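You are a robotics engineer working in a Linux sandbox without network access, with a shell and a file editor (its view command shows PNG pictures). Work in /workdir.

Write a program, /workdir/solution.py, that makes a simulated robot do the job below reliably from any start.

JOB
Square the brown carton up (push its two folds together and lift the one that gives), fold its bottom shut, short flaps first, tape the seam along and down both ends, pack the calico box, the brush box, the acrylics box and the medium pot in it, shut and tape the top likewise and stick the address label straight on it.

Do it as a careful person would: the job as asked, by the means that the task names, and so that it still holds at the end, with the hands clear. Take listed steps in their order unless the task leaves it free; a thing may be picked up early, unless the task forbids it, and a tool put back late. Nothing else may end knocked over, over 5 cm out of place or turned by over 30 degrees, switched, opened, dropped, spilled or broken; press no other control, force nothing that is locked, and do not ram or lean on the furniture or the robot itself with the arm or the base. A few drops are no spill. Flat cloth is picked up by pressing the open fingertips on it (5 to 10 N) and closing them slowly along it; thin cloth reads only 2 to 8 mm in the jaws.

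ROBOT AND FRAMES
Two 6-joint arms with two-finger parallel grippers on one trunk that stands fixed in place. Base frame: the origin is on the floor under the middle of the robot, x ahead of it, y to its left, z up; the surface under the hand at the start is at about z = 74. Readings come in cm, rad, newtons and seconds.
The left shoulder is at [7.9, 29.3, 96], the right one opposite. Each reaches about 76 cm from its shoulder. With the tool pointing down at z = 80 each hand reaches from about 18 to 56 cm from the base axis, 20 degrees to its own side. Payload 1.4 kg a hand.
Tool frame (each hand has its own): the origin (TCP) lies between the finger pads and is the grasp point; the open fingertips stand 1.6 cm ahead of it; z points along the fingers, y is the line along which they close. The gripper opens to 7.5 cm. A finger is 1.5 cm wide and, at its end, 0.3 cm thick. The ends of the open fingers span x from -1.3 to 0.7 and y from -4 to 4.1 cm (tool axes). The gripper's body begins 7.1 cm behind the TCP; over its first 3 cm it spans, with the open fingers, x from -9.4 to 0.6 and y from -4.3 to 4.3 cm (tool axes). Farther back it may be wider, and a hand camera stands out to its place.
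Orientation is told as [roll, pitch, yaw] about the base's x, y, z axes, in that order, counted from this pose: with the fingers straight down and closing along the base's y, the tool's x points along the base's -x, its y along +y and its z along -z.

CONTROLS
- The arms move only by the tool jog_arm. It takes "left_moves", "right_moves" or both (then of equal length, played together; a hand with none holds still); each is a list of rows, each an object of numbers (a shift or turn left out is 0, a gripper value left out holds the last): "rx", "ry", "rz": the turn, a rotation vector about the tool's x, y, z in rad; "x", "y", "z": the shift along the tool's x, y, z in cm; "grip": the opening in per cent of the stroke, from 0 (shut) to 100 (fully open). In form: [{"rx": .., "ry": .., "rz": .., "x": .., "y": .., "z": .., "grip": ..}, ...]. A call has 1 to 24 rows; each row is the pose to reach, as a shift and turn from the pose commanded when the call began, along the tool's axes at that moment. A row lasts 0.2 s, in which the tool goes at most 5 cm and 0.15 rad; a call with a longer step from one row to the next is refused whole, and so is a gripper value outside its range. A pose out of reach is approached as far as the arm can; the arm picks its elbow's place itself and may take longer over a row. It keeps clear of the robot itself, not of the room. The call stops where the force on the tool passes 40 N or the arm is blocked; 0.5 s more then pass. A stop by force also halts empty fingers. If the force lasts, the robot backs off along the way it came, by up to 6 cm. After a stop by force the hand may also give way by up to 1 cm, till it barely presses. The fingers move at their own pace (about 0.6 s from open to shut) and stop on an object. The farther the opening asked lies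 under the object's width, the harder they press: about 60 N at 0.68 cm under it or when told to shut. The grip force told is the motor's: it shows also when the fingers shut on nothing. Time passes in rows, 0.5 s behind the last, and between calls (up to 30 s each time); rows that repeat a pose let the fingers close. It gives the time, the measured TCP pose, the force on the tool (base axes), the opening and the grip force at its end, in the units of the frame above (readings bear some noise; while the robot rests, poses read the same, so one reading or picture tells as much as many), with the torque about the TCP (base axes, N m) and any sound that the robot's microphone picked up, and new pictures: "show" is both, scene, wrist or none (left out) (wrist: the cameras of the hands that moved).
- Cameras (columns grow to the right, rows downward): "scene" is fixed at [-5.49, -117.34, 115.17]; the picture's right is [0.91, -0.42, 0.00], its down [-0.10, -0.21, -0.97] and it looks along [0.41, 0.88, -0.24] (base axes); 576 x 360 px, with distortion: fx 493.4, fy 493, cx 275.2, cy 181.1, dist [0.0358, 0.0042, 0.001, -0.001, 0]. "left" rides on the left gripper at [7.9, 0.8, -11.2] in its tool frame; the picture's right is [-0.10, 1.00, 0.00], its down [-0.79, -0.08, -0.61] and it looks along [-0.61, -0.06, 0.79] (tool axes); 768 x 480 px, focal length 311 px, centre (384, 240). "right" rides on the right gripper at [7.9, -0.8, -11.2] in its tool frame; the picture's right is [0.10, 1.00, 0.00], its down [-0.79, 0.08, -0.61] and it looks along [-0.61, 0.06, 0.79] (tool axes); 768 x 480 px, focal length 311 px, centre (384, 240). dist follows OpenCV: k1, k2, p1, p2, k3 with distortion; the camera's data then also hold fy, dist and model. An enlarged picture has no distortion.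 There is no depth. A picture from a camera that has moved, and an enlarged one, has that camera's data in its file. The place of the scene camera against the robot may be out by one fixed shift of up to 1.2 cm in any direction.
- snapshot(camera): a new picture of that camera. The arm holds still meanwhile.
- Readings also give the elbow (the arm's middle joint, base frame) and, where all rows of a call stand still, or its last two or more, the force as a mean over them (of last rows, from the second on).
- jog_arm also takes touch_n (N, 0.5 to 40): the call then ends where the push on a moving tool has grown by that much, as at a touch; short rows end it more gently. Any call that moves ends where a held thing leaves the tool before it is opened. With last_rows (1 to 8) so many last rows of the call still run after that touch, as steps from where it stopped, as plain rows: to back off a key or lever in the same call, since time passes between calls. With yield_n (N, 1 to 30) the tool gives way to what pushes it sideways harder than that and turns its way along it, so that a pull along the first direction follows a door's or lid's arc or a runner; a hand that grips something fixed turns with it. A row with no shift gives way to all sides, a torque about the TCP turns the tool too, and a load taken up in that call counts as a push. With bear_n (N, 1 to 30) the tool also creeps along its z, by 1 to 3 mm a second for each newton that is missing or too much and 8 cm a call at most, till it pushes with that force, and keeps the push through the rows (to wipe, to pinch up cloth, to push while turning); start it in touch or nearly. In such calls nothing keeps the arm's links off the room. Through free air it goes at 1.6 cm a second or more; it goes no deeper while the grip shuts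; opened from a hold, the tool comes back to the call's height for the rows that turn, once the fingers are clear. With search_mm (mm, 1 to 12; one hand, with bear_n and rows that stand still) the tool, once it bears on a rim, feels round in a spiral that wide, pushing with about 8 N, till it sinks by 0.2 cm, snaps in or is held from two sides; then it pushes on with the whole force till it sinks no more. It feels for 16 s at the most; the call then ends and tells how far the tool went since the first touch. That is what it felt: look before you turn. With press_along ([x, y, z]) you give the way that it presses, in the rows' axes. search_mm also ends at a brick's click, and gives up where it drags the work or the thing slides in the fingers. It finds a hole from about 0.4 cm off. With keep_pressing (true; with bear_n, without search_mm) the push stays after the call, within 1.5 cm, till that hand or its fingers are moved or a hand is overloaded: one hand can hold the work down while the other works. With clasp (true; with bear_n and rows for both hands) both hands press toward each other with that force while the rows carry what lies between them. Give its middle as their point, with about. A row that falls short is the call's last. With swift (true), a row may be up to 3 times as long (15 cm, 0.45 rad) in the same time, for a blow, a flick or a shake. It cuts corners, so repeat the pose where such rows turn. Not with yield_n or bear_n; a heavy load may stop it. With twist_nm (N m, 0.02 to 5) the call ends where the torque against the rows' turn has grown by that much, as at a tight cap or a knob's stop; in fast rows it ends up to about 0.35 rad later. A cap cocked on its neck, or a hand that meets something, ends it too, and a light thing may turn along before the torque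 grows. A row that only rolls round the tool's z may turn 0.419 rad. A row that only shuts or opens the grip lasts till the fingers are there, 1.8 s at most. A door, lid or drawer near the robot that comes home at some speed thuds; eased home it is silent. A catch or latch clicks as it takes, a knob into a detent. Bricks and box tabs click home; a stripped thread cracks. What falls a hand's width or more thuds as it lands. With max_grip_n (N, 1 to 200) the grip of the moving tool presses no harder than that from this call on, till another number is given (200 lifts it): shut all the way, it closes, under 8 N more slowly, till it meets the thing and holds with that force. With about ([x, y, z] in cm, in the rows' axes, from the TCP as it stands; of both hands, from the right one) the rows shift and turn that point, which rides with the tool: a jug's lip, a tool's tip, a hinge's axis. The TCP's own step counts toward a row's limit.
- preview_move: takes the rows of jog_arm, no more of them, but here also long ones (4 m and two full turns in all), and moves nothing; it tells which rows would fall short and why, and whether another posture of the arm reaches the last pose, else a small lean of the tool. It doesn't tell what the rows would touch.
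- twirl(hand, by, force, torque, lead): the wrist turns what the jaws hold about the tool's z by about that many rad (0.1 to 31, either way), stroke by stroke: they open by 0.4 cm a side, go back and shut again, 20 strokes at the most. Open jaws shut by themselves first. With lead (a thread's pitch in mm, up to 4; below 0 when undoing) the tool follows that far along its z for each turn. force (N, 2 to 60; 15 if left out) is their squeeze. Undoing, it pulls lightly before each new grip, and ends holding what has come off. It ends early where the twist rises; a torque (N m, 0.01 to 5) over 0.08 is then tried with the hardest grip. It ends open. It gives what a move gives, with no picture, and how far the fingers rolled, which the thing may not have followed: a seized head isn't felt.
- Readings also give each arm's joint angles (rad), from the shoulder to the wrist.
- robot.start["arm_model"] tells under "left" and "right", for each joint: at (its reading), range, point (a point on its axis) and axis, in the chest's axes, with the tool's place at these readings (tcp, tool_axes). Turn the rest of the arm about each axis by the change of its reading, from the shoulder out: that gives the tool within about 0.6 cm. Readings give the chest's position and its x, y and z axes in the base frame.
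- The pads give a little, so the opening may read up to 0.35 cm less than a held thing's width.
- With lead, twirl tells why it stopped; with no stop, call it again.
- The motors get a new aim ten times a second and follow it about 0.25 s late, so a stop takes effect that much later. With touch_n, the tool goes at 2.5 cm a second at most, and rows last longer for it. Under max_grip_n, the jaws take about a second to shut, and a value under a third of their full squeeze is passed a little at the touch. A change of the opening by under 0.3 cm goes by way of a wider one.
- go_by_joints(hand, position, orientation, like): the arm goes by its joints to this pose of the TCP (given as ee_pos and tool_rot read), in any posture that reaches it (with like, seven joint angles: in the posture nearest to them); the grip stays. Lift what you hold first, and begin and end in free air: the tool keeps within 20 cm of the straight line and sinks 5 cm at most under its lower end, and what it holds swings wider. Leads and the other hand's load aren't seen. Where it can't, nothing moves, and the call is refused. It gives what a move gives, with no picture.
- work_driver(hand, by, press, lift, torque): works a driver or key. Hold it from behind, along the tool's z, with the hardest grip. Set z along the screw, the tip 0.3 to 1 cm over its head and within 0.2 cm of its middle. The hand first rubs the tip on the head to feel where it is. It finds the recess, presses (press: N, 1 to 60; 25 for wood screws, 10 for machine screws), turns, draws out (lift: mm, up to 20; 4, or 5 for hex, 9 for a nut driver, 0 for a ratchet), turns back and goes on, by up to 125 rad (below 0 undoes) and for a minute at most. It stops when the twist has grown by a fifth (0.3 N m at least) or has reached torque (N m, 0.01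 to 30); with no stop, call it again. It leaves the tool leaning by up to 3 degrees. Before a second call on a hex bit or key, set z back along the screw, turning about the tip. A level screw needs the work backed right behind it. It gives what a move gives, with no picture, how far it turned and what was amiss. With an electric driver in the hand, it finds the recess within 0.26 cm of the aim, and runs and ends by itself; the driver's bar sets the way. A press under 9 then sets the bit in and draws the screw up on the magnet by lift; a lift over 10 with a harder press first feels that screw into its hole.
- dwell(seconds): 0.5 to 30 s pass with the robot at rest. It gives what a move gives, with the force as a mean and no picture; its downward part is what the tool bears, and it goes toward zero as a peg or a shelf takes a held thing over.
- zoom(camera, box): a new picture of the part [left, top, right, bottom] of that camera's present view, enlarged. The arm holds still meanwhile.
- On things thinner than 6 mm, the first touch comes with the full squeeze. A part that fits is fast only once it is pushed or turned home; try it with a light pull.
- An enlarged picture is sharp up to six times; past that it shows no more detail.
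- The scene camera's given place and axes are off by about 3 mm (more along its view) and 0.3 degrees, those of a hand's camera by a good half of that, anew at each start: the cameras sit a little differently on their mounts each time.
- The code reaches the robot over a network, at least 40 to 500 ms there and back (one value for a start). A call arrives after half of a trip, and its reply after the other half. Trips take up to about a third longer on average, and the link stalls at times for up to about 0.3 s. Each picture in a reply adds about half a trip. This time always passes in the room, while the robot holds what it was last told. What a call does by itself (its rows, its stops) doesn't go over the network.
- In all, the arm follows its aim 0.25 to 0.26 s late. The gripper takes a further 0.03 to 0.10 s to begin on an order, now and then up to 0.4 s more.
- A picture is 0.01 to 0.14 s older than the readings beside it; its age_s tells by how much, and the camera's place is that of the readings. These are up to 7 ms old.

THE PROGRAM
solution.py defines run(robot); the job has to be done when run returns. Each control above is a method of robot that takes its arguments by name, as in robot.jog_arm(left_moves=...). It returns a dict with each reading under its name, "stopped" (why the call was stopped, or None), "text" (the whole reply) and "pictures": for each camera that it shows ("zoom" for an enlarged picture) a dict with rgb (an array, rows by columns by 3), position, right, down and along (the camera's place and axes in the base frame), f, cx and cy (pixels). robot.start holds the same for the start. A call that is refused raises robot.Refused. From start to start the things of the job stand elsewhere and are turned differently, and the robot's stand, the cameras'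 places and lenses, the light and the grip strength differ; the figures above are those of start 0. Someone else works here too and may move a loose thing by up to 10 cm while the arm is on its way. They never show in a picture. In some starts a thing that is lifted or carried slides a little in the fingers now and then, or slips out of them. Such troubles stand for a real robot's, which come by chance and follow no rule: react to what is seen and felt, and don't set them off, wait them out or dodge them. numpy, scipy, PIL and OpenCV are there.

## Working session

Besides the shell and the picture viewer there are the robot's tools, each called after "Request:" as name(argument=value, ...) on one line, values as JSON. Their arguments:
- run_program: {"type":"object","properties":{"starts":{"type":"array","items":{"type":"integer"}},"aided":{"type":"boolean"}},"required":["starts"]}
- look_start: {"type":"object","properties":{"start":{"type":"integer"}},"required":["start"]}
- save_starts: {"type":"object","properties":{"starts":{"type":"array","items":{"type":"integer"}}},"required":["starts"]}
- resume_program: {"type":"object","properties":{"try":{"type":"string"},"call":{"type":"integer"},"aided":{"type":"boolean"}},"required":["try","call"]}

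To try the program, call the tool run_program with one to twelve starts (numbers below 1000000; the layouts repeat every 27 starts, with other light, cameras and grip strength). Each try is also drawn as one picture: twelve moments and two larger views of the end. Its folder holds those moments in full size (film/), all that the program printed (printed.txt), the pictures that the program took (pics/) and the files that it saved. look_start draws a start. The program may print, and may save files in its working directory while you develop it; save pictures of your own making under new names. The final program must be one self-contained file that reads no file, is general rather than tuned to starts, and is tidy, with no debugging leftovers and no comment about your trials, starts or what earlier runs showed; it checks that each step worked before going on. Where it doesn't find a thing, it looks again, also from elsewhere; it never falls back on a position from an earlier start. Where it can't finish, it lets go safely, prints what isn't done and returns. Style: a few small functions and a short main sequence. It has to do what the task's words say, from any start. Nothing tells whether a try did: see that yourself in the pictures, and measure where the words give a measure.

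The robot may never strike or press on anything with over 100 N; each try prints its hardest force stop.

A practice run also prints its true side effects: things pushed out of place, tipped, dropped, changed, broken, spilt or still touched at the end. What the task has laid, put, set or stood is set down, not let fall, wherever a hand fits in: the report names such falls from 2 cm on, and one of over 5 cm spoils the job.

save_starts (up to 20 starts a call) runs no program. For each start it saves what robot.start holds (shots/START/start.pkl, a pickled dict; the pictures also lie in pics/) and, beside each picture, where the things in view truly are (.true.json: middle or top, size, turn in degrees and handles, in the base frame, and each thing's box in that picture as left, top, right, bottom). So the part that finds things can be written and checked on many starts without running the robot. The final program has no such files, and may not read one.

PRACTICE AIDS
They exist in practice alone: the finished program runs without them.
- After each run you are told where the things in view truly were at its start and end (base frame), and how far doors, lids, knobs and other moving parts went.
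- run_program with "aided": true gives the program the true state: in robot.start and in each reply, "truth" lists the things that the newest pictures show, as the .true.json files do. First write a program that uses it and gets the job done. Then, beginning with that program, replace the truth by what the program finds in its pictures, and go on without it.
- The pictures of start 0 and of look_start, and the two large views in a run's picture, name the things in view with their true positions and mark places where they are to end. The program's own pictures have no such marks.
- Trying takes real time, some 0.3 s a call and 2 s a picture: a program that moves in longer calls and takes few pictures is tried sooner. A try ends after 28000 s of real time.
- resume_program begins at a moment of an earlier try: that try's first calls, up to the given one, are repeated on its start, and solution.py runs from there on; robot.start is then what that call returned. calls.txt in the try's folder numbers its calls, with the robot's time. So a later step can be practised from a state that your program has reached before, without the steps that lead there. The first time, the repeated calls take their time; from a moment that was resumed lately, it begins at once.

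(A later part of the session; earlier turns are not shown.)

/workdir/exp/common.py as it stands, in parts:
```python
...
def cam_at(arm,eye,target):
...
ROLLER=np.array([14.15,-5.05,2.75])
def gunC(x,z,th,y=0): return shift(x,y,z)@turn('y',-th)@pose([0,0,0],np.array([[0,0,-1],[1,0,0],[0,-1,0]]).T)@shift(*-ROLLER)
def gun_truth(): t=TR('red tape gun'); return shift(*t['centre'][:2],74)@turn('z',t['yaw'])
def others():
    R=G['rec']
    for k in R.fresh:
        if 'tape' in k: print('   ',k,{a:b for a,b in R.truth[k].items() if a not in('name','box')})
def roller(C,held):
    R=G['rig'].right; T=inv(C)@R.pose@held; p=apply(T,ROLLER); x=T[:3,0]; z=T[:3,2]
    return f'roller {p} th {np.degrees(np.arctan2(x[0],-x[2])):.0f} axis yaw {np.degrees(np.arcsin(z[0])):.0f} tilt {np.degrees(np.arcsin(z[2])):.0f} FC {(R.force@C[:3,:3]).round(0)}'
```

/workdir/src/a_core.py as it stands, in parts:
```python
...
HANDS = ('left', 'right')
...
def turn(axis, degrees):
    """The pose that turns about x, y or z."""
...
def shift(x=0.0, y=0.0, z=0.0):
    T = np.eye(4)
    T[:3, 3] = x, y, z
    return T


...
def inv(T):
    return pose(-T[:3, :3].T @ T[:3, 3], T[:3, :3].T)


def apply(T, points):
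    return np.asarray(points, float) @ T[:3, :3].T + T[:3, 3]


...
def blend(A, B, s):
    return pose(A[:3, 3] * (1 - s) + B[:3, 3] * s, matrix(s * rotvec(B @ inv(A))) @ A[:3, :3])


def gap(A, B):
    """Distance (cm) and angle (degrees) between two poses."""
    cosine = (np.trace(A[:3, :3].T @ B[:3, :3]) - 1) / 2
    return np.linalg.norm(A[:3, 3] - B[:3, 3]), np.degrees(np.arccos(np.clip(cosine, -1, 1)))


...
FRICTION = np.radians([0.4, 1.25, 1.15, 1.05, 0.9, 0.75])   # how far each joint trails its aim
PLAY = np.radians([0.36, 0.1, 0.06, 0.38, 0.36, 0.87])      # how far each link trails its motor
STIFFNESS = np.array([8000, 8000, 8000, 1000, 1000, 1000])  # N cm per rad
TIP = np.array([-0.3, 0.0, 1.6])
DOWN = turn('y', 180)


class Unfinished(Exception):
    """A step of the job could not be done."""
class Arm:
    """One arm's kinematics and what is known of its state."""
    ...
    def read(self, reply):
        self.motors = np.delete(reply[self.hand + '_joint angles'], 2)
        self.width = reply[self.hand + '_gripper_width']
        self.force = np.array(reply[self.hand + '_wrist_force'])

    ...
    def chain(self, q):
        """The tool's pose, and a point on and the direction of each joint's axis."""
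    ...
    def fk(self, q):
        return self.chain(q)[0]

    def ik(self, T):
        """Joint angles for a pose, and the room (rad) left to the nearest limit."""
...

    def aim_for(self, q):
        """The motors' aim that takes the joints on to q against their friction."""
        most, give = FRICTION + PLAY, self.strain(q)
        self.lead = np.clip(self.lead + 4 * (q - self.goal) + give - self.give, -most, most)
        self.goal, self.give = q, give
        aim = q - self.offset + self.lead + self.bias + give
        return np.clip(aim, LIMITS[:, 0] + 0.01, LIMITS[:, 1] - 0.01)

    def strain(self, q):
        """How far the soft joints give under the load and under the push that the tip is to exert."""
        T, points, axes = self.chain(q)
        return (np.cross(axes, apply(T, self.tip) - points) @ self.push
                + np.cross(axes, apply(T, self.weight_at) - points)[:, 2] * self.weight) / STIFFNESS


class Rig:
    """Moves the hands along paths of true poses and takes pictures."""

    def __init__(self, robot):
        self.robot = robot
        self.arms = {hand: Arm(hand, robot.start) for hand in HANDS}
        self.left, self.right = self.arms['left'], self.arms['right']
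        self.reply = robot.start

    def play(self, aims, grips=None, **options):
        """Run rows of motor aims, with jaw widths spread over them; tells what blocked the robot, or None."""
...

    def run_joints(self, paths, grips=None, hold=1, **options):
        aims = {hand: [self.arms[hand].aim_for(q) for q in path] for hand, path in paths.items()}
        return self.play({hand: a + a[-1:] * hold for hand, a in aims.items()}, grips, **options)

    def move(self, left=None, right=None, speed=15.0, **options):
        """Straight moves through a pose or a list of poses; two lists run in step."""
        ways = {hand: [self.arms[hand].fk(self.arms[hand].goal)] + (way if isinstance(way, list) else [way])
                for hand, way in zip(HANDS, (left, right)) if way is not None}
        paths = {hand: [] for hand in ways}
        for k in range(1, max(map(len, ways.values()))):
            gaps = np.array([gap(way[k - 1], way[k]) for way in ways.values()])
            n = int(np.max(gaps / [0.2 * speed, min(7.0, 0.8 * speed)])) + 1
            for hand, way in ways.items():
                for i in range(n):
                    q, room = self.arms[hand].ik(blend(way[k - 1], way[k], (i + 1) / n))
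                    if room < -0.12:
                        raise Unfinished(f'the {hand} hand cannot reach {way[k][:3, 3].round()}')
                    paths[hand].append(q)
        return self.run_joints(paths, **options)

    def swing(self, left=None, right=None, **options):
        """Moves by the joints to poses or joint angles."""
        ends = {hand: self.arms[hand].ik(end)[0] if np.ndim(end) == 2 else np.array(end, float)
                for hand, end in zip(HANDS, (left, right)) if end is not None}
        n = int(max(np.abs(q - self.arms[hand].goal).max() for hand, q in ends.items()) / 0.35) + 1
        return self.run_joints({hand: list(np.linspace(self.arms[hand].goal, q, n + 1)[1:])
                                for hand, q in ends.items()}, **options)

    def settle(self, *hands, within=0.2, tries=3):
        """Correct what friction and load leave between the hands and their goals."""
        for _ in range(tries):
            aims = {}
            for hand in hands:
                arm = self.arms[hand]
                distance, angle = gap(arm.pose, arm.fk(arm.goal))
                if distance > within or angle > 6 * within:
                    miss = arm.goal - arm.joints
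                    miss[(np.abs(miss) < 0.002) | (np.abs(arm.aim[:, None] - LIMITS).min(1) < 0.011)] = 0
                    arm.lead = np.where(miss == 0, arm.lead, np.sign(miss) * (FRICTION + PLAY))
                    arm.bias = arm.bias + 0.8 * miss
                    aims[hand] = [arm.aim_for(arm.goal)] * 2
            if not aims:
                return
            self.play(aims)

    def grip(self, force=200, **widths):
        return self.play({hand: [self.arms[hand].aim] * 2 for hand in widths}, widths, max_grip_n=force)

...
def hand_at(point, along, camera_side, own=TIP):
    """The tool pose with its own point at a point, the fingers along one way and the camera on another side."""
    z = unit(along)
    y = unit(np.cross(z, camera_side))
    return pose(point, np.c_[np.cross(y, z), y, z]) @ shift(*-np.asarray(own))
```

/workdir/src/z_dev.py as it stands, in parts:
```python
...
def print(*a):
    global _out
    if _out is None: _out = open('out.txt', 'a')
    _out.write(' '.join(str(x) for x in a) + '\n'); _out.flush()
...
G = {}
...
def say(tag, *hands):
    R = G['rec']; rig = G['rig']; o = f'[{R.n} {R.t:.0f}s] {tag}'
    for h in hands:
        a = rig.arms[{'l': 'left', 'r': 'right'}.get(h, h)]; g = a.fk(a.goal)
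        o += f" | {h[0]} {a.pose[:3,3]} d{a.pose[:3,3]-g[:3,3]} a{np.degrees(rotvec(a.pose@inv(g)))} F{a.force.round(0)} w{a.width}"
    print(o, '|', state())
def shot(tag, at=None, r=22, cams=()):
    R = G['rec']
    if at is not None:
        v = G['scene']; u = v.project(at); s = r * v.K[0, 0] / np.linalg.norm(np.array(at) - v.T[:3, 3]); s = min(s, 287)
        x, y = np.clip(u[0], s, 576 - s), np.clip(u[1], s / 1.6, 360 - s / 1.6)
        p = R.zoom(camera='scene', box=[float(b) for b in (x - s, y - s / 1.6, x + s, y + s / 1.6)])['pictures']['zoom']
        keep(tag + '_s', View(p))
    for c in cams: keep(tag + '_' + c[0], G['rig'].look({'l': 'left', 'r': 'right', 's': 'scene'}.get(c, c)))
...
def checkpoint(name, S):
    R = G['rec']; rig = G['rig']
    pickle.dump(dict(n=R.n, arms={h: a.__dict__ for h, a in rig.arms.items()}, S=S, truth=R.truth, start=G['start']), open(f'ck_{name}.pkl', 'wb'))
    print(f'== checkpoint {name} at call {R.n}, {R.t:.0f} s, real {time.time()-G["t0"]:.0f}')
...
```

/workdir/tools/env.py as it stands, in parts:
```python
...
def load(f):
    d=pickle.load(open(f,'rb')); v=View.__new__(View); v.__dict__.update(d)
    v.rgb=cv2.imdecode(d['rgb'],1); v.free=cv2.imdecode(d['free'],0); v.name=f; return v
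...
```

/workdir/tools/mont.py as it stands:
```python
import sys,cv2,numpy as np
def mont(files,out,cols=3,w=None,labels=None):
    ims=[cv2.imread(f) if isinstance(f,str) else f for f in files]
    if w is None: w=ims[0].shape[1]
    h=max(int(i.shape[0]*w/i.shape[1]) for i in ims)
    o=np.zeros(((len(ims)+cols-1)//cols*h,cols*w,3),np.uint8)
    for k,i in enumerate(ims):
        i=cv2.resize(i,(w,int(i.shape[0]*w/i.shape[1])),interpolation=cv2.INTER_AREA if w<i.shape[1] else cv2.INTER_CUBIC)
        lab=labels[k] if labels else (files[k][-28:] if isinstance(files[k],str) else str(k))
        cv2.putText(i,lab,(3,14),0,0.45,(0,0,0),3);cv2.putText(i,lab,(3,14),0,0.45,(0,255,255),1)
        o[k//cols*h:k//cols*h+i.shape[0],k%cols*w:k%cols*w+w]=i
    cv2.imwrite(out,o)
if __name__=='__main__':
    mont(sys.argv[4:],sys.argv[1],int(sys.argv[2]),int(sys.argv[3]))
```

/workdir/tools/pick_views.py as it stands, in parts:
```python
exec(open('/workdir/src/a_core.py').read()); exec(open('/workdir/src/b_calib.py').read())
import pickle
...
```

View /workdir/tmp/a.png

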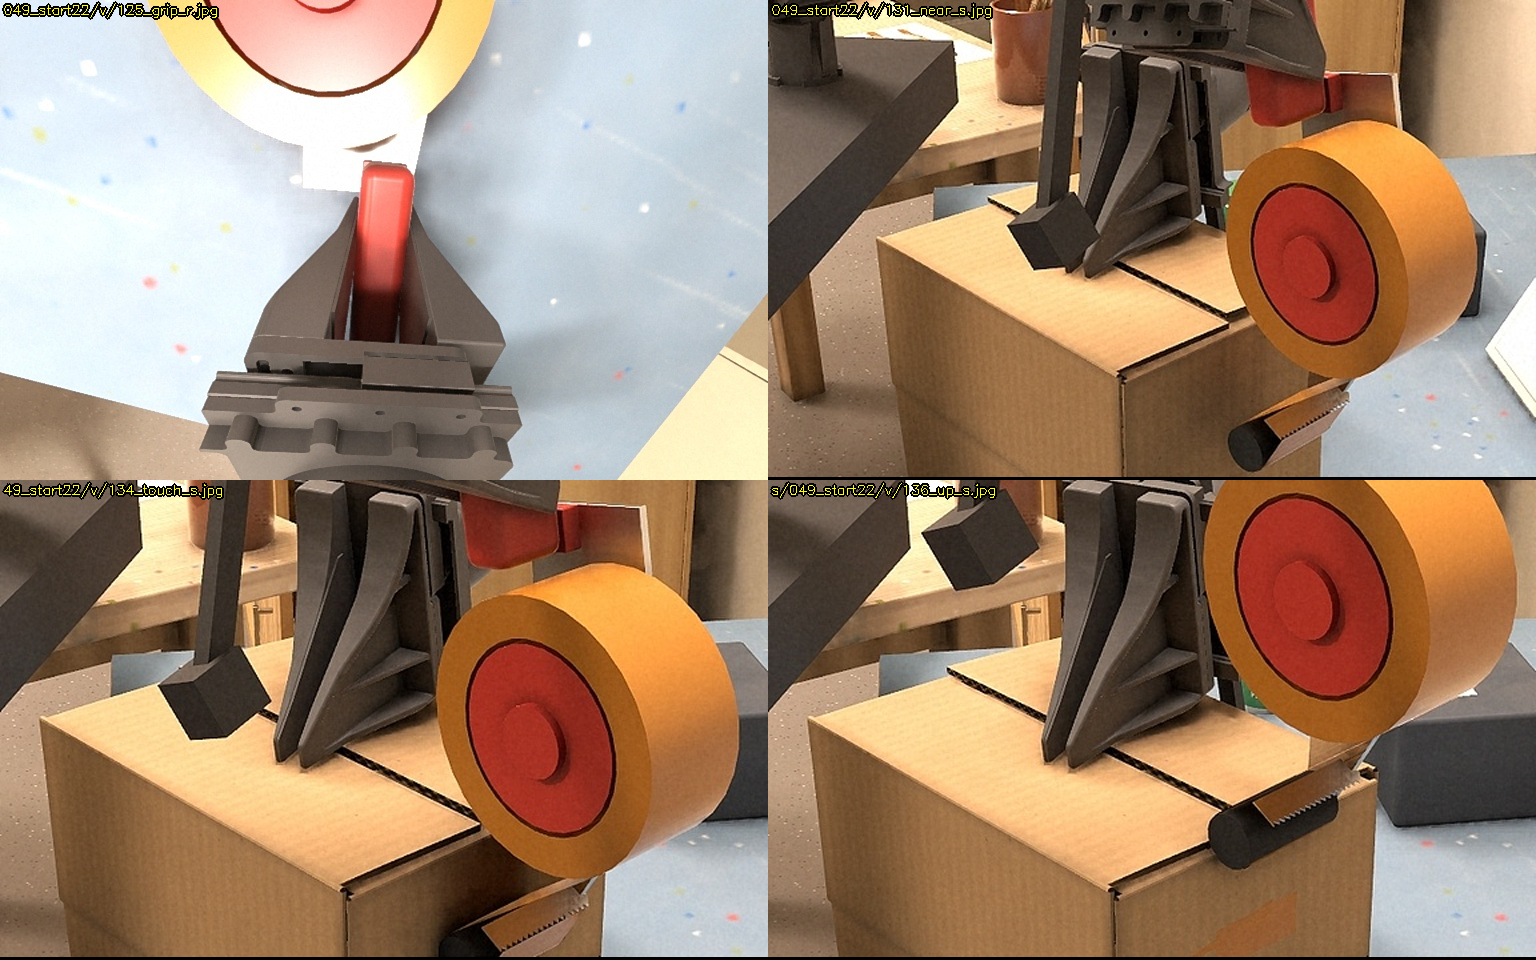

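```bash
cd /workdir && cat > exp/e33.py <<'E'
def experiment(rig,S):
    C=S['C']; L,R=rig.left,rig.right; at=[50,-24.5,89.5]; held=G['held']=S['held']; Z=17.55
    g=lambda x,z,th: C@gunC(x,z,th)@inv(held)
    def go(x,z,th,f=None,pic=False,**k):
        if f is not None: R.push=C[:3,:3]@f
        rig.move(right=g(x,z,th),speed=3,**k); print(G['rec'].n,(x,z,th),roller(C,held))
        if pic: shot('p',at,10)
    go(12.5,Z-5,5); go(12.5,Z-5,5,[-5,0,0],True,hold=3)
    for z in (4,3,2,1): go(12.5,Z-z,5,pic=z in(3,1))
    say('up','l'); checkpoint('up',S)
    go(12.5,Z,10,[-4,0,0]); go(12.2,Z+.85,15,[-3,0,-3],True); go(11.35,Z+1.2,20,[-1,0,-5]); go(10,Z+1.2,25,[0,0,-5],True); go(8,Z+1.2,25,pic=True); say('top','l'); others(); checkpoint('top',S)
E
./mk exp/e33.py runs/049_start22/ck_near.pkl | grep -v '^stale\|^C \|roller \['
```

```text
05:10:36
   [145] !! LR 2.8 body-groll
   [147] !! LR 2.2 finA-groll
end 148 calls 0 s real 0 cpu 1
```

Request:
resume_program(try="049_start22", call=131, aided=true)

```text
start 22: the program ran to its end; ended at 259 s after 17 calls; force stops 0; side effects: kit carton front bottom is still touched; kit gun is still touched; kit carton back bottom is still touched; picture: runs/050_start22/film.png
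truly, at the start (base frame, cm): brown carton middle [47.9, -12.0, 74.2], turned -74.0 degrees; calico box middle [40.2, 4.0, 75.8], turned 16.0 degrees; brown carton inside top [43.8, -13.2, 81.8], turned -74.0 degrees; brush box middle [38.2, 10.7, 75.0], turned 16.0 degrees; acrylics box middle [27.9, 18.3, 75.7], turned -150.0 degrees; medium pot middle [46.8, 27.6, 75.9], turned 43.0 degrees; address label middle [56.1, 14.8, 81.5], turned -74.0 degrees; brown carton left bottom flap middle [39.0, -10.9, 74.8], turned to 0.0 degrees (shut 90.0, open 0.0); brown carton front bottom flap middle [39.6, -14.4, 74.2], turned to 0.0 degrees (shut 90.0, open 0.0); brown carton left wall middle [46.9, -8.7, 74.8], turned to 2.0 degrees (shut 90.0, open 0.0); brown carton back bottom flap middle [43.7, -28.8, 75.1], turned to 0.0 degrees (shut 90.0, open 0.0); label feeder middle [59.8, 15.8, 77.7], turned -74.0 degrees; brown carton left top flap middle [54.8, -6.4, 74.8], turned to 0.0 degrees (shut 90.0, open 0.0); brown carton right bottom flap middle [45.1, -32.1, 74.4], turned to -0.0 degrees (shut 90.0, open 0.0); brown carton back wall middle [52.0, -26.4, 75.1], turned to 178.0 degrees (shut 90.0, open 0.0); brown carton front top flap middle [56.2, -9.7, 74.2], turned to 0.0 degrees (shut 90.0, open 0.0)
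truly, at the end (base frame, cm): brown carton middle [37.5, -23.5, 86.4], turned -41.0 degrees; brown carton inside top [42.5, -17.7, 90.6], turned -41.0 degrees; medium pot middle [46.8, 27.6, 75.9], turned 43.0 degrees; address label middle [56.1, 14.8, 81.5], turned -74.0 degrees; brown carton front bottom flap middle [40.0, -20.6, 91.2], turned to 90.3 degrees (shut 90.0, open 0.0); brown carton back bottom flap middle [44.7, -14.5, 91.4], turned to 87.8 degrees (shut 90.0, open 0.0); brown carton right bottom flap middle [47.8, -22.5, 90.8], turned to 90.0 degrees (shut 90.0, open 0.0); red tape gun middle [47.1, -23.9, 107.5], turned -45.0 degrees; brown carton left bottom flap middle [36.8, -12.7, 90.8], turned to 90.0 degrees (shut 90.0, open 0.0); brown carton back wall middle [47.2, -11.6, 86.4], turned to 88.5 degrees (shut 90.0, open 0.0); brown carton right wall middle [50.8, -24.9, 86.4], turned to 91.5 degrees (shut 90.0, open 0.0); brown carton front top flap middle [37.5, -23.5, 77.8], turned to 1.5 degrees (shut 90.0, open 0.0); brown carton right top flap middle [50.8, -24.9, 78.1], turned to -0.0 degrees (shut 90.0, open 0.0); carton leaflet middle [82.1, -12.1, 87.3], turned -74.0 degrees; label feeder middle [59.8, 15.8, 77.7], turned -74.0 degrees
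truly, parts that move: brown carton left bottom flap turns from 90 (shut) to 0 (open) degrees: 0 at the start, 0 to 90 on the way, 90 at the end; brown carton front bottom flap turns from 90 (shut) to 0 (open) degrees: 0 at the start, 0 to 90.3 on the way, 90.3 at the end; brown carton left wall turns from 90 (shut) to 0 (open) degrees: 2 at the start, 2 to 2 on the way, 2 at the end; brown carton back bottom flap turns from 90 (shut) to 0 (open) degrees: 0 at the start, 0 to 87.8 on the way, 87.8 at the end; brown carton left top flap turns from 90 (shut) to 0 (open) degrees: 0 at the start, 0 to 0 on the way, 0 at the end; brown carton right bottom flap turns from 90 (shut) to 0 (open) degrees: -0 at the start, -0 to 90 on the way, 90 at the end; brown carton back wall turns from 90 (shut) to 0 (open) degrees: 178 at the start, 88.5 to 178 on the way, 88.5 at the end; brown carton front top flap turns from 90 (shut) to 0 (open) degrees: 0 at the start, 0 to 2.8 on the way, 1.5 at the end
```

```bash
cd /workdir && ./show 3 512
```

```text
05:12:16
## runs/050_start22
132 (12.5, 12.55, 5) roller [12.6 -0.1 12.4] th 5 axis yaw 0 tilt 0 FC [-2. -0. -6.]
   [133] !! heard: rip
133 (12.5, 12.55, 5) roller [12.9  0.1 12.6] th 6 axis yaw 1 tilt -0 FC [ 4.  0. -5.]
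   [135] !! heard: rip
135 (12.5, 13.55, 5) roller [12.8  0.1 13.7] th 6 axis yaw 1 tilt -0 FC [ 3. -1. -6.]
136 (12.5, 14.55, 5) roller [12.8  0.1 14.5] th 6 axis yaw 1 tilt -0 FC [ 2. -0. -7.]
   [138] !! heard: rip
138 (12.5, 15.55, 5) roller [12.8  0.1 15.6] th 6 axis yaw 1 tilt -0 FC [ 3. -1. -6.]
139 (12.5, 16.55, 5) roller [12.7  0.1 16.6] th 6 axis yaw 1 tilt -0 FC [ 3. -1. -6.]
[140 249s] up | l [ 42.3 -19.3  92.5] d[-0.1  0.1  0.2] a[-0.3 -0.3  0. ] F[ 0.  0. 13.] w1.02 | C[37.4, -23.6, 86.4] y-41 t90 W 92? 88 92 B l90 r90 f90 b88 T l-0? r-0 f2 b1?
== checkpoint up at call 140, 249 s, real 13
141 (12.5, 17.55, 10) roller [11.9  0.6 18.3] th 11 axis yaw 2 tilt -1 FC [4. 1. 0.]
   [142] !! heard: rip
142 (12.2, 18.400000000000002, 15) roller [11.8  0.4 18.4] th 16 axis yaw 2 tilt -0 FC [ 4.  0. -0.]
144 (11.35, 18.75, 20) roller [12.9 -2.3 16.5] th 21 axis yaw -1 tilt 4 FC [ 6.  1. -3.]
145 (10, 18.75, 25) roller [12.2 -2.  17.8] th 29 axis yaw -1 tilt 3 FC [ 4. -0. -1.]
147 (8, 18.75, 25) roller [ 9.8 -1.7 18.4] th 27 axis yaw -3 tilt 2 FC [ 2. -1.  1.]
[148 259s] top | l [ 42.2 -19.2  92.4] d[-0.1  0.1  0.1] a[-0.2 -0.2  0.1] F[ 0.  1. 13.] w1.02 | C[37.5, -23.5, 86.4] y-41 t90 W 92? 88 92 B l90 r90 f90 b88 T l-0? r-0 f2 b1?
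    red tape gun {'centre': [47.1, -23.9, 107.5], 'size': [30.7, 12.5, 5.8], 'yaw': -45.0, 'tilt': 89, 'foot_top_z': [90.9, 124.0], 'handles': [[42.9, -19.9, 115.0]]}
== checkpoint top at call 148, 259 s, real 27
end 148 calls 259 s real 27 cpu 1
```

View /workdir/tmp/a.png

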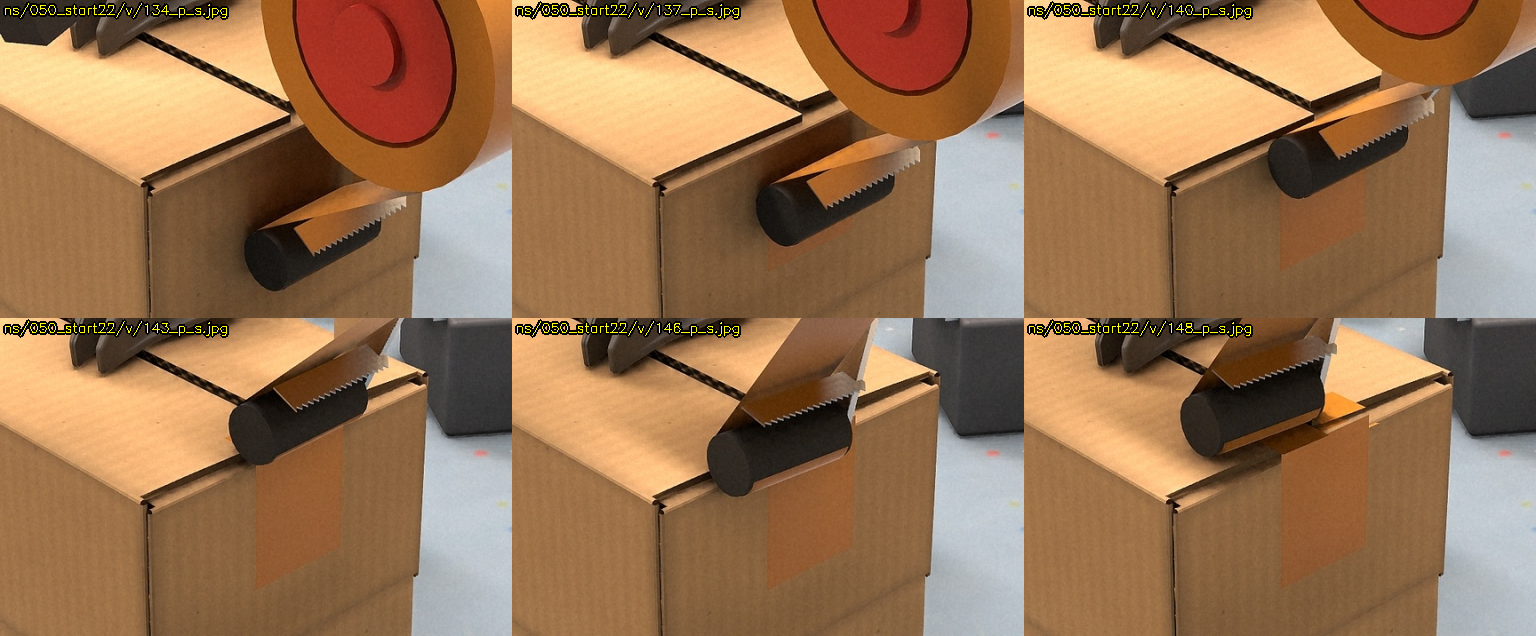

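```bash
cd /workdir && python3 - <<'E'
exec(open('tools/env.py').read()); G={}; exec(open('exp/common.py').read())
ck=pickle.load(open('runs/049_start22/ck_near.pkl','rb'))
a=Arm('right',ck['start']); a.__dict__.update(ck['arms']['right']); S=ck['S']; C=S['C']; held=S['held']
for x,z,th in ((12.5,12.5,5),(12.5,17,5),(11,18.7,20),(0,18.7,30),(-11,18.7,50),(-12.5,13,50),(-12.5,13,25)):
    q,room=a.ik(C@gunC(x,z,th)@inv(held)); T,P,A=a.chain(q); J=(np.cross(A,apply(T,a.tip)-P)@C[:3,:3]).T
    Cm=J@np.diag(1/STIFFNESS)@J.T
    print((x,z,th),np.degrees(q).round(0),round(room,2)); print(np.c_[J.round(0),Cm,np.linalg.inv(Cm)])
print(FRICTION*STIFFNESS)
E
python3 - <<'E'
import cv2
a=cv2.imread('/workdir/runs/050_start22/v/148_p_s.jpg'); b=cv2.imread('/workdir/runs/049_start22/v/136_up_s.jpg'); print(a.shape)
h,w=a.shape[:2]
cv2.imwrite('/workdir/tmp/a.png',cv2.hconcat([cv2.resize(a[:int(h*.7),int(w*.2):int(w*.9)],(768,480),interpolation=cv2.INTER_CUBIC),cv2.resize(b[int(h*.55):,int(w*.45):int(w*.9)],(768,480),interpolation=cv2.INTER_CUBIC)]))
E
```

```text
(12.5, 12.5, 5) [-12.   7.  99.  22.  35. -38.] 0.56
[[-32.    -8.   -31.   -30.    20.   -22.     2.03   0.11   0.35   0.56   0.21  -0.49]
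 [ 31.    -4.   -17.   -16.   -15.     1.     0.11   0.65   0.41   0.21   2.9   -2.19]
 [  0.   -40.   -37.   -12.    -8.     1.     0.35   0.41   0.58  -0.49  -2.19   3.58]]
(12.5, 17, 5) [-12.   8.  88.  32.  35. -38.] 0.56
[[-32.    -4.   -27.   -30.    20.   -22.     2.     0.09   0.31   0.56   0.17  -0.41]
 [ 31.    -2.   -15.   -16.   -15.     1.     0.09   0.64   0.39   0.17   2.73  -1.94]
 [  0.   -40.   -37.   -12.    -8.     1.     0.31   0.39   0.58  -0.41  -1.94   3.27]]
(11, 18.7, 20) [ -3. -11. 106.  22.  47. -41.] 0.76
[[-32.    -2.   -23.   -26.    21.   -22.     1.75   0.07   0.69   1.04   0.8   -1.28]
 [ 29.    -2.   -17.   -19.   -16.     1.     0.07   0.8    0.56   0.8    2.81  -2.31]
 [  0.   -41.   -45.   -20.    -3.    -5.     0.69   0.56   0.92  -1.28  -2.31   3.46]]
(0, 18.7, 30) [ 27. -35. 127.  17.  79. -36.] 0.83
[[-32.    -1.    -9.   -11.    22.   -21.     1.15  -0.07   0.54   2.03   1.82  -2.25]
 [ 18.    -3.   -23.   -27.   -14.     1.    -0.07   1.06   0.79   1.82   3.64  -3.43]
 [  0.   -34.   -49.   -25.     2.    -8.     0.54   0.79   1.13  -2.25  -3.43   4.37]]
(-11, 18.7, 50) [ 85. -28. 136.   5. 139. -35.] 0.68
[[-32.     2.    15.    14.    20.   -17.     1.02  -0.64   0.27   6.49   7.    -4.42]
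 [  7.    -2.   -21.   -20.   -14.     1.    -0.64   0.64   0.08   7.     9.15  -5.02]
 [  0.   -19.   -32.    -7.     9.   -15.     0.27   0.08   0.53  -4.42  -5.02   4.95]]
(-12.5, 13, 50) [ 88. -23. 146.  -9. 142. -33.] 0.51
[[-32.     5.    21.    15.    20.   -17.     1.09  -0.65   0.27   6.71   7.62  -4.75]
 [  6.    -7.   -25.   -19.   -13.     1.    -0.65   0.62   0.07   7.62  10.3   -5.63]
 [  0.   -19.   -29.    -5.    10.   -15.     0.27   0.07   0.5   -4.75  -5.63   5.4 ]]
(-12.5, 13, 25) [ 59. -38. 139.  10. 107. -20.] 0.62
[[-32.     1.     5.     5.    23.   -21.     1.14  -0.38   0.09   1.85   2.35  -2.44]
 [  6.    -8.   -29.   -30.    -7.     1.    -0.38   1.06   0.74   2.35   5.74  -5.69]
 [  0.   -28.   -45.   -19.     4.    -7.     0.09   0.74   0.78  -2.44  -5.69   6.94]]
[ 55.85 174.53 160.57  18.33  15.71  13.09]
(358, 576, 3)
```

View /workdir/tmp/a.png

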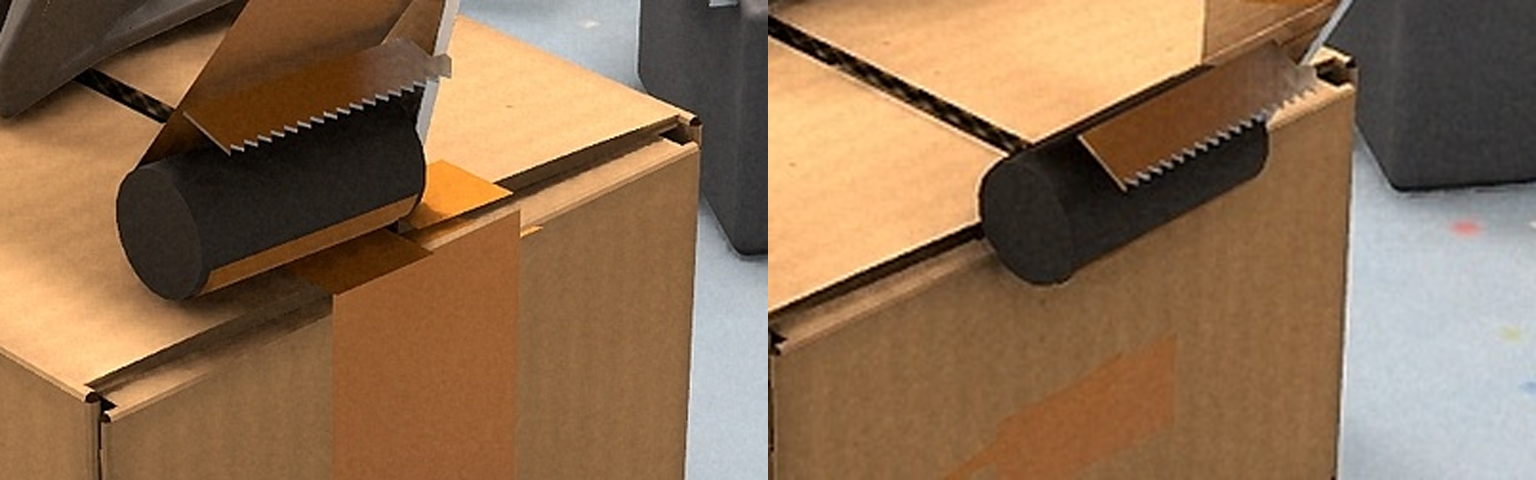

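```bash
cd /workdir && cat > exp/e34.py <<'E'
def experiment(rig,S):
    L,R=rig.left,rig.right; at=[52,-26,80]
    for a in (L,R): a.weight,a.weight_at=0,TIP
    C=S['C']=shift(52,-26.4,74)@turn('z',-74); Z=1.3
    Gn=gun_truth()@shift(-6,-1.7)@turn('z',6)@shift(6,1.7); phi=np.radians(20)
    grasp=hand_at([-5.5,-1.7,2.8],[np.sin(phi),0,-np.cos(phi)],[np.cos(phi),0,np.sin(phi)],[0,0,0])
    rig.swing(cam_at(L,[52,3,97],[52,-26,75]),shift(z=14)@Gn@grasp,grips=dict(right=6))
    rig.move(right=Gn@shift(z=6)@grasp,hold=2); rig.settle('right')
    rig.move(right=Gn@grasp,speed=8,hold=2); rig.grip(right=0); shot('grip',cams='r')
    held=G['held']=S['held']=inv(R.pose)@gun_truth() if not G.get('dry') else inv(grasp); S['Gn']=Gn
    R.weight,R.weight_at,R.tip=3.7,apply(held,[2,0,2.6]),apply(held,ROLLER); R.bias*=0
    rig.move(right=shift(z=13)@Gn@grasp,speed=10,hold=2)
    g=lambda x,z,th,y: C@gunC(x,Z+1.2+z,th,y)@inv(held)
    rig.swing(right=g(8,8,30,8.5),hold=3); rig.move(right=g(8,1.5,30,8.5),hold=2); rig.settle('right'); checkpoint('over',S)
    rig.move(right=g(8,0,30,8.5),speed=3)
    for i,f in enumerate((1,2,3,4,6)):
        R.push=np.array([0,0,-f]); rig.move(right=g(8-3.4*i-3.4,0,30,8.5),speed=3); print(f,roller(C,held),np.degrees(R.sent-R.motors))
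    shot('A',at,20,cams='l'); say('A'); checkpoint('A',S)
    R.push=np.zeros(3); rig.move(right=g(-9,3,30,8.5),speed=4); print(roller(C,held)); shot('up3',at,20); say('up')
    rig.move(right=g(-9,9,30,8.5),speed=4); print(roller(C,held)); shot('up9',at,20,cams='l'); say('up')
E
./mk exp/e34.py runs/008_start22/ck_cal.pkl | grep -v '^stale\|^C \|roller \['
```

```text
05:13:09
Traceback (most recent call last):
  File "/workdir/solution.py", line 544, in run
    experiment(rig, S)
    ~~~~~~~~~~^^^^^^^^
  File "/workdir/solution.py", line 589, in experiment
    Gn=gun_truth()@shift(-6,-1.7)@turn('z',6)@shift(6,1.7); phi=np.radians(20)
       ~~~~~~~~~^^
  File "/workdir/solution.py", line 577, in gun_truth
    def gun_truth(): t=TR('red tape gun'); return shift(*t['centre'][:2],74)@turn('z',t['yaw'])
                       ~~^^^^^^^^^^^^^^^^
  File "/workdir/solution.py", line 549, in TR
    def TR(k): return G['rec'].truth[k]
                      ~~~~~~~~~~~~~~^^^
KeyError: 'red tape gun'

end 15 calls 0 s real 0 cpu 1
```

```bash
cd /workdir && sed -i "s/^    for a in (L,R): a.weight.*/    G['rec'].truth.setdefault('red tape gun',dict(centre=[61.5,-48.8],yaw=26))/" exp/e34.py && ./mk exp/e34.py runs/008_start22/ck_cal.pkl | grep -v '^stale\|^C \|roller \['
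```

```text
05:13:14
room 0.754062926658349
   [27] !! rT 0.1 groller-table / LR 2.7 finA-body
   [28] !! LR 0.6 finA-body / rT 0.9 groller-table
   [29] !! LR -2.0 finA-motor / rT 0.8 groller-table
   [30] !! LR -2.6 finA-motor
   [31] !! LR -2.6 body-motor / rT 1.0 groller-table
   [34] !! LR -2.4 motor-motor
   [36] !! LR -2.6 j5-motor
end 38 calls 0 s real 1 cpu 1
```

```bash
cd /workdir && sed -i "s/cam_at(L,\[52,3,97\],\[52,-26,75\])/[0,0.3,1.4,1.2,1.57,0]/; s/,cams='l')/)/g; s/at=\[52,-26,80\]/at=[58,-24,78]/; s/at,20/at,15/g" exp/e34.py && ./mk exp/e34.py runs/008_start22/ck_cal.pkl | grep -v '^stale\|^C \|roller \['
```

```text
05:13:21
   [27] !! rT 0.1 groller-table
   [28] !! rT 0.9 groller-table
   [29] !! rT 0.8 groller-table
   [31] !! rT 1.0 groller-table
end 36 calls 0 s real 1 cpu 2
```

Request:
resume_program(try="008_start22", call=15, aided=true)

```text
start 22: the program ran to its end; ended at 66 s after 25 calls; force stops 0; side effects: kit gun is still touched; picture: runs/051_start22/film.png
truly, at the start (base frame, cm): brown carton middle [47.9, -12.0, 74.2], turned -74.0 degrees; calico box middle [40.2, 4.0, 75.8], turned 16.0 degrees; brown carton inside top [43.8, -13.2, 81.8], turned -74.0 degrees; brush box middle [38.2, 10.7, 75.0], turned 16.0 degrees; acrylics box middle [27.9, 18.3, 75.7], turned -150.0 degrees; medium pot middle [46.8, 27.6, 75.9], turned 43.0 degrees; address label middle [56.1, 14.8, 81.5], turned -74.0 degrees; brown carton left bottom flap middle [39.0, -10.9, 74.8], turned to 0.0 degrees (shut 90.0, open 0.0); brown carton front bottom flap middle [39.6, -14.4, 74.2], turned to 0.0 degrees (shut 90.0, open 0.0); brown carton left wall middle [46.9, -8.7, 74.8], turned to 2.0 degrees (shut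 90.0, open 0.0); brown carton back bottom flap middle [43.7, -28.8, 75.1], turned to 0.0 degrees (shut 90.0, open 0.0); label feeder middle [59.8, 15.8, 77.7], turned -74.0 degrees; brown carton left top flap middle [54.8, -6.4, 74.8], turned to 0.0 degrees (shut 90.0, open 0.0); brown carton right bottom flap middle [45.1, -32.1, 74.4], turned to -0.0 degrees (shut 90.0, open 0.0); brown carton back wall middle [52.0, -26.4, 75.1], turned to 178.0 degrees (shut 90.0, open 0.0); brown carton front top flap middle [56.2, -9.7, 74.2], turned to 0.0 degrees (shut 90.0, open 0.0)
truly, at the end (base frame, cm): brown carton middle [47.9, -12.0, 74.2], turned -74.0 degrees; calico box middle [40.2, 4.0, 75.8], turned 16.0 degrees; brown carton inside top [43.8, -13.2, 81.8], turned -74.0 degrees; brush box middle [38.2, 10.7, 75.0], turned 16.0 degrees; acrylics box middle [27.9, 18.3, 75.7], turned -150.0 degrees; medium pot middle [46.8, 27.6, 75.9], turned 43.0 degrees; address label middle [56.1, 14.8, 81.5], turned -74.0 degrees; red tape gun middle [56.2, -13.5, 100.5], turned -73.0 degrees; brown carton left top flap middle [54.8, -6.4, 74.8], turned to 0.0 degrees (shut 90.0, open 0.0); brown carton front top flap middle [56.2, -9.7, 74.2], turned to 0.0 degrees (shut 90.0, open 0.0); brown carton left wall middle [46.9, -8.7, 74.8], turned to 2.0 degrees (shut 90.0, open 0.0); label feeder middle [59.8, 15.8, 77.7], turned -74.0 degrees; brown carton back top flap middle [60.3, -24.1, 75.1], turned to 0.5 degrees (shut 90.0, open 0.0); brown carton left bottom flap middle [39.0, -10.9, 74.8], turned to 0.0 degrees (shut 90.0, open 0.0); brown carton back wall middle [52.0, -26.4, 75.1], turned to 178.0 degrees (shut 90.0, open 0.0); brown carton front bottom flap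 middle [39.6, -14.4, 74.2], turned to -0.0 degrees (shut 90.0, open 0.0)
truly, parts that move: brown carton left bottom flap turns from 90 (shut) to 0 (open) degrees: 0 at the start, 0 to 0 on the way, 0 at the end; brown carton front bottom flap turns from 90 (shut) to 0 (open) degrees: 0 at the start, 0 to 0 on the way, -0 at the end; brown carton left wall turns from 90 (shut) to 0 (open) degrees: 2 at the start, 2 to 2 on the way, 2 at the end; brown carton back bottom flap turns from 90 (shut) to 0 (open) degrees: 0 at the start, 0 to 0 on the way, 0 at the end; brown carton left top flap turns from 90 (shut) to 0 (open) degrees: 0 at the start, 0 to 0 on the way, 0 at the end; brown carton right bottom flap turns from 90 (shut) to 0 (open) degrees: -0 at the start, -0 to -0 on the way, -0 at the end; brown carton back wall turns from 90 (shut) to 0 (open) degrees: 178 at the start, 178 to 178 on the way, 178 at the end; brown carton front top flap turns from 90 (shut) to 0 (open) degrees: 0 at the start, 0 to 0 on the way, 0 at the end
```

```bash
cd /workdir && ./show 3 512 '*_s'
```

```text
05:14:54
## runs/051_start22
   [26] !! stopped in row 8 (right hand): the arm was blocked; the commanded pose is now the measured one
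== checkpoint over at call 29, 49 s, real 21
1 roller [4.7 8.4 2.1] th 30 axis yaw 0 tilt 1 FC [ 1.  2. -4.] [ 0.4 -3.1  0.8 -1.8  1.4  0.1]
2 roller [2.  8.5 2.5] th 32 axis yaw 0 tilt 0 FC [-0.  2. -3.] [ 0.6 -2.6  0.5  1.2  1.3  1.4]
3 roller [-1.3  8.2  2.4] th 32 axis yaw 0 tilt 1 FC [ 1. -3. -2.] [ 0.6 -0.2 -1.2  2.   1.   1.8]
4 roller [-4.3  8.1  2.4] th 32 axis yaw -0 tilt 1 FC [ 1. -2. -2.] [ 0.6 -0.1 -1.   3.2  0.3  2.7]
6 roller [-7.2  7.9  2.4] th 33 axis yaw -1 tilt 1 FC [ 1. -1. -0.] [ 0.9  0.5 -0.5  4.8 -0.3  3.8]
[36 61s] A | C[47.9, -12.0, 74.2] y-74 t0 W 2 178 2? B l0 r-0? f-0 b0? T l0 r-0 f0 b0
== checkpoint A at call 36, 61 s, real 35
roller [-8.   8.6  6. ] th 32 axis yaw 0 tilt -1 FC [ 1. -0. -6.]
[38 63s] up | C[47.9, -12.0, 74.2] y-74 t0 W 2 178 2? B l0 r-0? f-0 b0? T l0 r-0 f0 b0
roller [-8.2  8.4 12.1] th 32 axis yaw 0 tilt -1 FC [ 1.  0. -7.]
[40 66s] up | C[47.9, -12.0, 74.2] y-74 t0 W 2 178 2? B l0 r-0? f-0 b0? T l0 r-0? f0 b0
end 40 calls 66 s real 41 cpu 1
```

View /workdir/tmp/a.png

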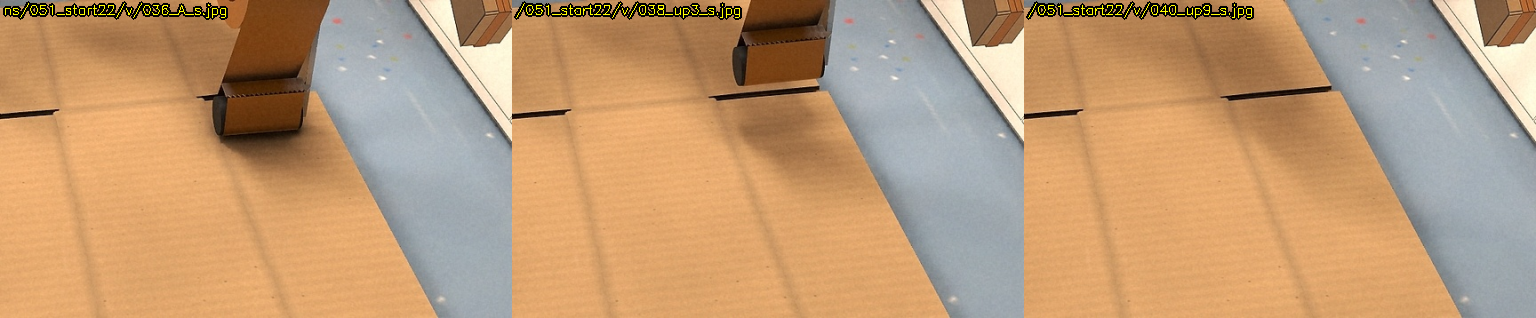

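```bash
cd /workdir && python3 - <<'E'
s=open('src/a_core.py').read()
a=s.index("    def run_joints("); b=s.index("    def settle(")
s=s[:a]+'''    def run_joints(self, paths, grips=None, hold=1, **options):
        aims = {hand: [self.arms[hand].aim_for(*step) for step in path] for hand, path in paths.items()}
        return self.play({hand: a + a[-1:] * hold for hand, a in aims.items()}, grips, **options)

    def move(self, left=None, right=None, speed=15.0, **options):
        """Straight moves through a stage or a list of stages; two lists run in step.

        A stage is a pose, or a pose and the push that the tip is to exert there."""
        ways = {hand: self.arms[hand].stages(way) for hand, way in zip(HANDS, (left, right)) if way is not None}
        paths = {hand: [] for hand in ways}
        for k in range(1, max(map(len, ways.values()))):
            legs = {hand: way[k - 1] + way[k] for hand, way in ways.items()}
            sizes = np.array([(*gap(A, B), np.linalg.norm(b - a)) for A, a, B, b in legs.values()])
            n = int(np.max(sizes / [0.2 * speed, min(7.0, 0.8 * speed), 2.1])) + 1
            for hand, (A, a, B, b) in legs.items():
                for s in np.arange(1, n + 1) / n:
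                    q, room = self.arms[hand].ik(blend(A, B, s))
                    if room < -0.12:
                        raise Unfinished(f'the {hand} hand cannot reach {B[:3, 3].round()}')
                    paths[hand].append((q, a + s * (b - a)))
        return self.run_joints(paths, **options)

    def swing(self, left=None, right=None, **options):
        """Moves by the joints to poses or joint angles."""
        ends = {hand: self.arms[hand].ik(end)[0] if np.ndim(end) == 2 else np.array(end, float)
                for hand, end in zip(HANDS, (left, right)) if end is not None}
        n = int(max(np.abs(q - self.arms[hand].goal).max() for hand, q in ends.items()) / 0.35) + 1
        return self.run_joints({hand: [(q, FREE) for q in np.linspace(self.arms[hand].goal, end, n + 1)[1:]]
                                for hand, end in ends.items()}, **options)

'''+s[b:]
s=s.replace("[arm.aim_for(arm.goal)] * 2","[arm.aim_for(arm.goal, arm.push)] * 2")
s=s.replace('''    def aim_for(self, q):
        """The motors' aim that takes the joints on to q against their friction."""
''','''    def stages(self, way):
        """The (pose, push) pairs of a way, from the present goal on."""
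        stages = [(self.fk(self.goal), self.push)]
        for stage in way if isinstance(way, list) else [way]:
            T, push = stage if isinstance(stage, tuple) else (stage, stages[-1][1])
            stages.append((T, np.array(push, float)))
        return stages

    def aim_for(self, q, push):
        """The motors' aim that takes the joints on to q against their friction."""
        self.push = push
''')
s=s.replace('''

class Rig:''','''
    def felt(self):
        """The push that the tip exerts, told by how far the joints are off their aims."""
        T, points, axes = self.chain(self.joints)
        give = np.cross(axes, apply(T, self.tip) - points) / STIFFNESS[:, None]
        extra = self.sent - self.motors - self.strain(self.joints) - self.lead * FRICTION / (FRICTION + PLAY)
        return self.push + np.linalg.lstsq(give / FRICTION[:, None], extra / FRICTION, rcond=None)[0]


class Rig:''')
s=s.replace("DOWN = turn('y', 180)\n","DOWN = turn('y', 180)\nFREE = np.zeros(3)\n")
open('src/a_core.py','w').write(s)
s=open('exp/common.py').read()
s=s.replace("FC {(R.force@C[:3,:3]).round(0)}","felt {R.felt()@C[:3,:3]}")
open('exp/common.py','w').write(s)
E
cat > exp/e35.py <<'E'
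def experiment(rig,S):
    C=S['C']; L,R=rig.left,rig.right; at=[48,-23,91]; held=G['held']=S['held']; Z=17.55
    g=lambda x,z,th,fx,fz: (C@gunC(x,Z+z,th)@inv(held),C[:3,:3]@[fx,0,fz])
    def go(*ks,pic=False,speed=3,**k):
        rig.move(right=[g(*a) for a in ks],speed=speed,**k); print(G['rec'].n,ks[-1],roller(C,held))
        if pic: shot('p',apply(C,[min(ks[-1][0]+4,9),0,17]),12)
    go((12.6,-5,5,0,0),(12.6,-5,5,-5,0),(12.6,-.8,5,-5,0),pic=True)
    go((12.3,.3,8,-3,0)); go((11.8,1,10,-2.5,-2),pic=True); go((11,1.5,12,-2.5,-3)); go((10,1.2,15,-2,-5),pic=True); go((8.5,1.2,15,-2,-7),pic=True); say('top','l'); checkpoint('top',S)
    P=L.fk(L.goal); side=C@shift(0,6.3,0)@inv(C)
    rig.move([(P,FREE),shift(z=1)@P],speed=5); say('lifted','l'); print(roller(C,held)); shot('lifted',at,12)
    rig.move([shift(z=1)@side@P,side@P,(side@P,[0,0,-8])],speed=8); say('side','l'); checkpoint('side',S)
    go((4,1.2,22,-2,-7),pic=True); go((3.5,1.2,22,-1.5,-5),(0,1.2,30,-1.5,-5)); go((-.5,1.2,30,-1,-3.5),(-4,1.2,36,-1,-3.5),pic=True);  go((-4.5,1.2,36,-.7,-2),(-8,1.2,42,-.7,-2),pic=True); say('end','l'); checkpoint('end',S)
E
./mk exp/e35.py runs/049_start22/ck_near.pkl | grep -v '^stale\|^C \|roller \['
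```

```text
05:15:29
   [140] !! LR 3.0 body-groll
   [142] !! LR 2.8 body-groll
[142 0s] lifted | l [ 42
   [145] !! LR 1.1 tipA-gplate
   [147] !! LR 0.7 tipB-gplate
   [148] !! LR 1.2 tipB-groller
end 151 calls 0 s real 1 cpu 1
```

Request:
resume_program(try="049_start22", call=131, aided=true)

```text
start 22: the program ran to its end; ended at 270 s after 20 calls; force stops 0; side effects: kit carton back bottom is still touched; kit gun is still touched; picture: runs/052_start22/film.png
truly, at the start (base frame, cm): brown carton middle [47.9, -12.0, 74.2], turned -74.0 degrees; calico box middle [40.2, 4.0, 75.8], turned 16.0 degrees; brown carton inside top [43.8, -13.2, 81.8], turned -74.0 degrees; brush box middle [38.2, 10.7, 75.0], turned 16.0 degrees; acrylics box middle [27.9, 18.3, 75.7], turned -150.0 degrees; medium pot middle [46.8, 27.6, 75.9], turned 43.0 degrees; address label middle [56.1, 14.8, 81.5], turned -74.0 degrees; brown carton left bottom flap middle [39.0, -10.9, 74.8], turned to 0.0 degrees (shut 90.0, open 0.0); brown carton front bottom flap middle [39.6, -14.4, 74.2], turned to 0.0 degrees (shut 90.0, open 0.0); brown carton left wall middle [46.9, -8.7, 74.8], turned to 2.0 degrees (shut 90.0, open 0.0); brown carton back bottom flap middle [43.7, -28.8, 75.1], turned to 0.0 degrees (shut 90.0, open 0.0); label feeder middle [59.8, 15.8, 77.7], turned -74.0 degrees; brown carton left top flap middle [54.8, -6.4, 74.8], turned to 0.0 degrees (shut 90.0, open 0.0); brown carton right bottom flap middle [45.1, -32.1, 74.4], turned to -0.0 degrees (shut 90.0, open 0.0); brown carton back wall middle [52.0, -26.4, 75.1], turned to 178.0 degrees (shut 90.0, open 0.0); brown carton front top flap middle [56.2, -9.7, 74.2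], turned to 0.0 degrees (shut 90.0, open 0.0)
truly, at the end (base frame, cm): brown carton middle [37.4, -23.6, 86.4], turned -41.0 degrees; brown carton inside top [42.5, -17.7, 90.6], turned -41.0 degrees; acrylics box middle [27.9, 18.3, 75.7], turned -150.0 degrees; medium pot middle [46.8, 27.6, 75.9], turned 43.0 degrees; address label middle [56.1, 14.8, 81.5], turned -74.0 degrees; brown carton back bottom flap middle [44.7, -14.6, 91.2], turned to 90.2 degrees (shut 90.0, open 0.0); brown carton back wall middle [47.2, -11.7, 86.4], turned to 88.5 degrees (shut 90.0, open 0.0); red tape gun middle [31.5, -8.3, 106.5], turned -38.0 degrees; brown carton right bottom flap middle [47.8, -22.5, 90.8], turned to 90.0 degrees (shut 90.0, open 0.0); brown carton front bottom flap middle [39.9, -20.7, 91.2], turned to 90.3 degrees (shut 90.0, open 0.0); brown carton right wall middle [50.8, -24.9, 86.4], turned to 91.5 degrees (shut 90.0, open 0.0); brown carton right top flap middle [50.8, -24.9, 78.1], turned to -0.0 degrees (shut 90.0, open 0.0); brown carton front top flap middle [37.5, -23.5, 77.8], turned to 1.8 degrees (shut 90.0, open 0.0); label feeder middle [59.8, 15.8, 77.7], turned -74.0 degrees; carton leaflet middle [82.1, -12.1, 87.3], turned -74.0 degrees
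truly, parts that move: brown carton left bottom flap turns from 90 (shut) to 0 (open) degrees: 0 at the start, 0 to 90 on the way, 90 at the end; brown carton front bottom flap turns from 90 (shut) to 0 (open) degrees: 0 at the start, 0 to 90.3 on the way, 90.3 at the end; brown carton left wall turns from 90 (shut) to 0 (open) degrees: 2 at the start, 2 to 2 on the way, 2 at the end; brown carton back bottom flap turns from 90 (shut) to 0 (open) degrees: 0 at the start, 0 to 90.2 on the way, 90.2 at the end; brown carton left top flap turns from 90 (shut) to 0 (open) degrees: 0 at the start, 0 to 0 on the way, 0 at the end; brown carton right bottom flap turns from 90 (shut) to 0 (open) degrees: -0 at the start, -0 to 90 on the way, 90 at the end; brown carton back wall turns from 90 (shut) to 0 (open) degrees: 178 at the start, 88.5 to 178 on the way, 88.5 at the end; brown carton front top flap turns from 90 (shut) to 0 (open) degrees: 0 at the start, 0 to 2.1 on the way, 1.8 at the end
```

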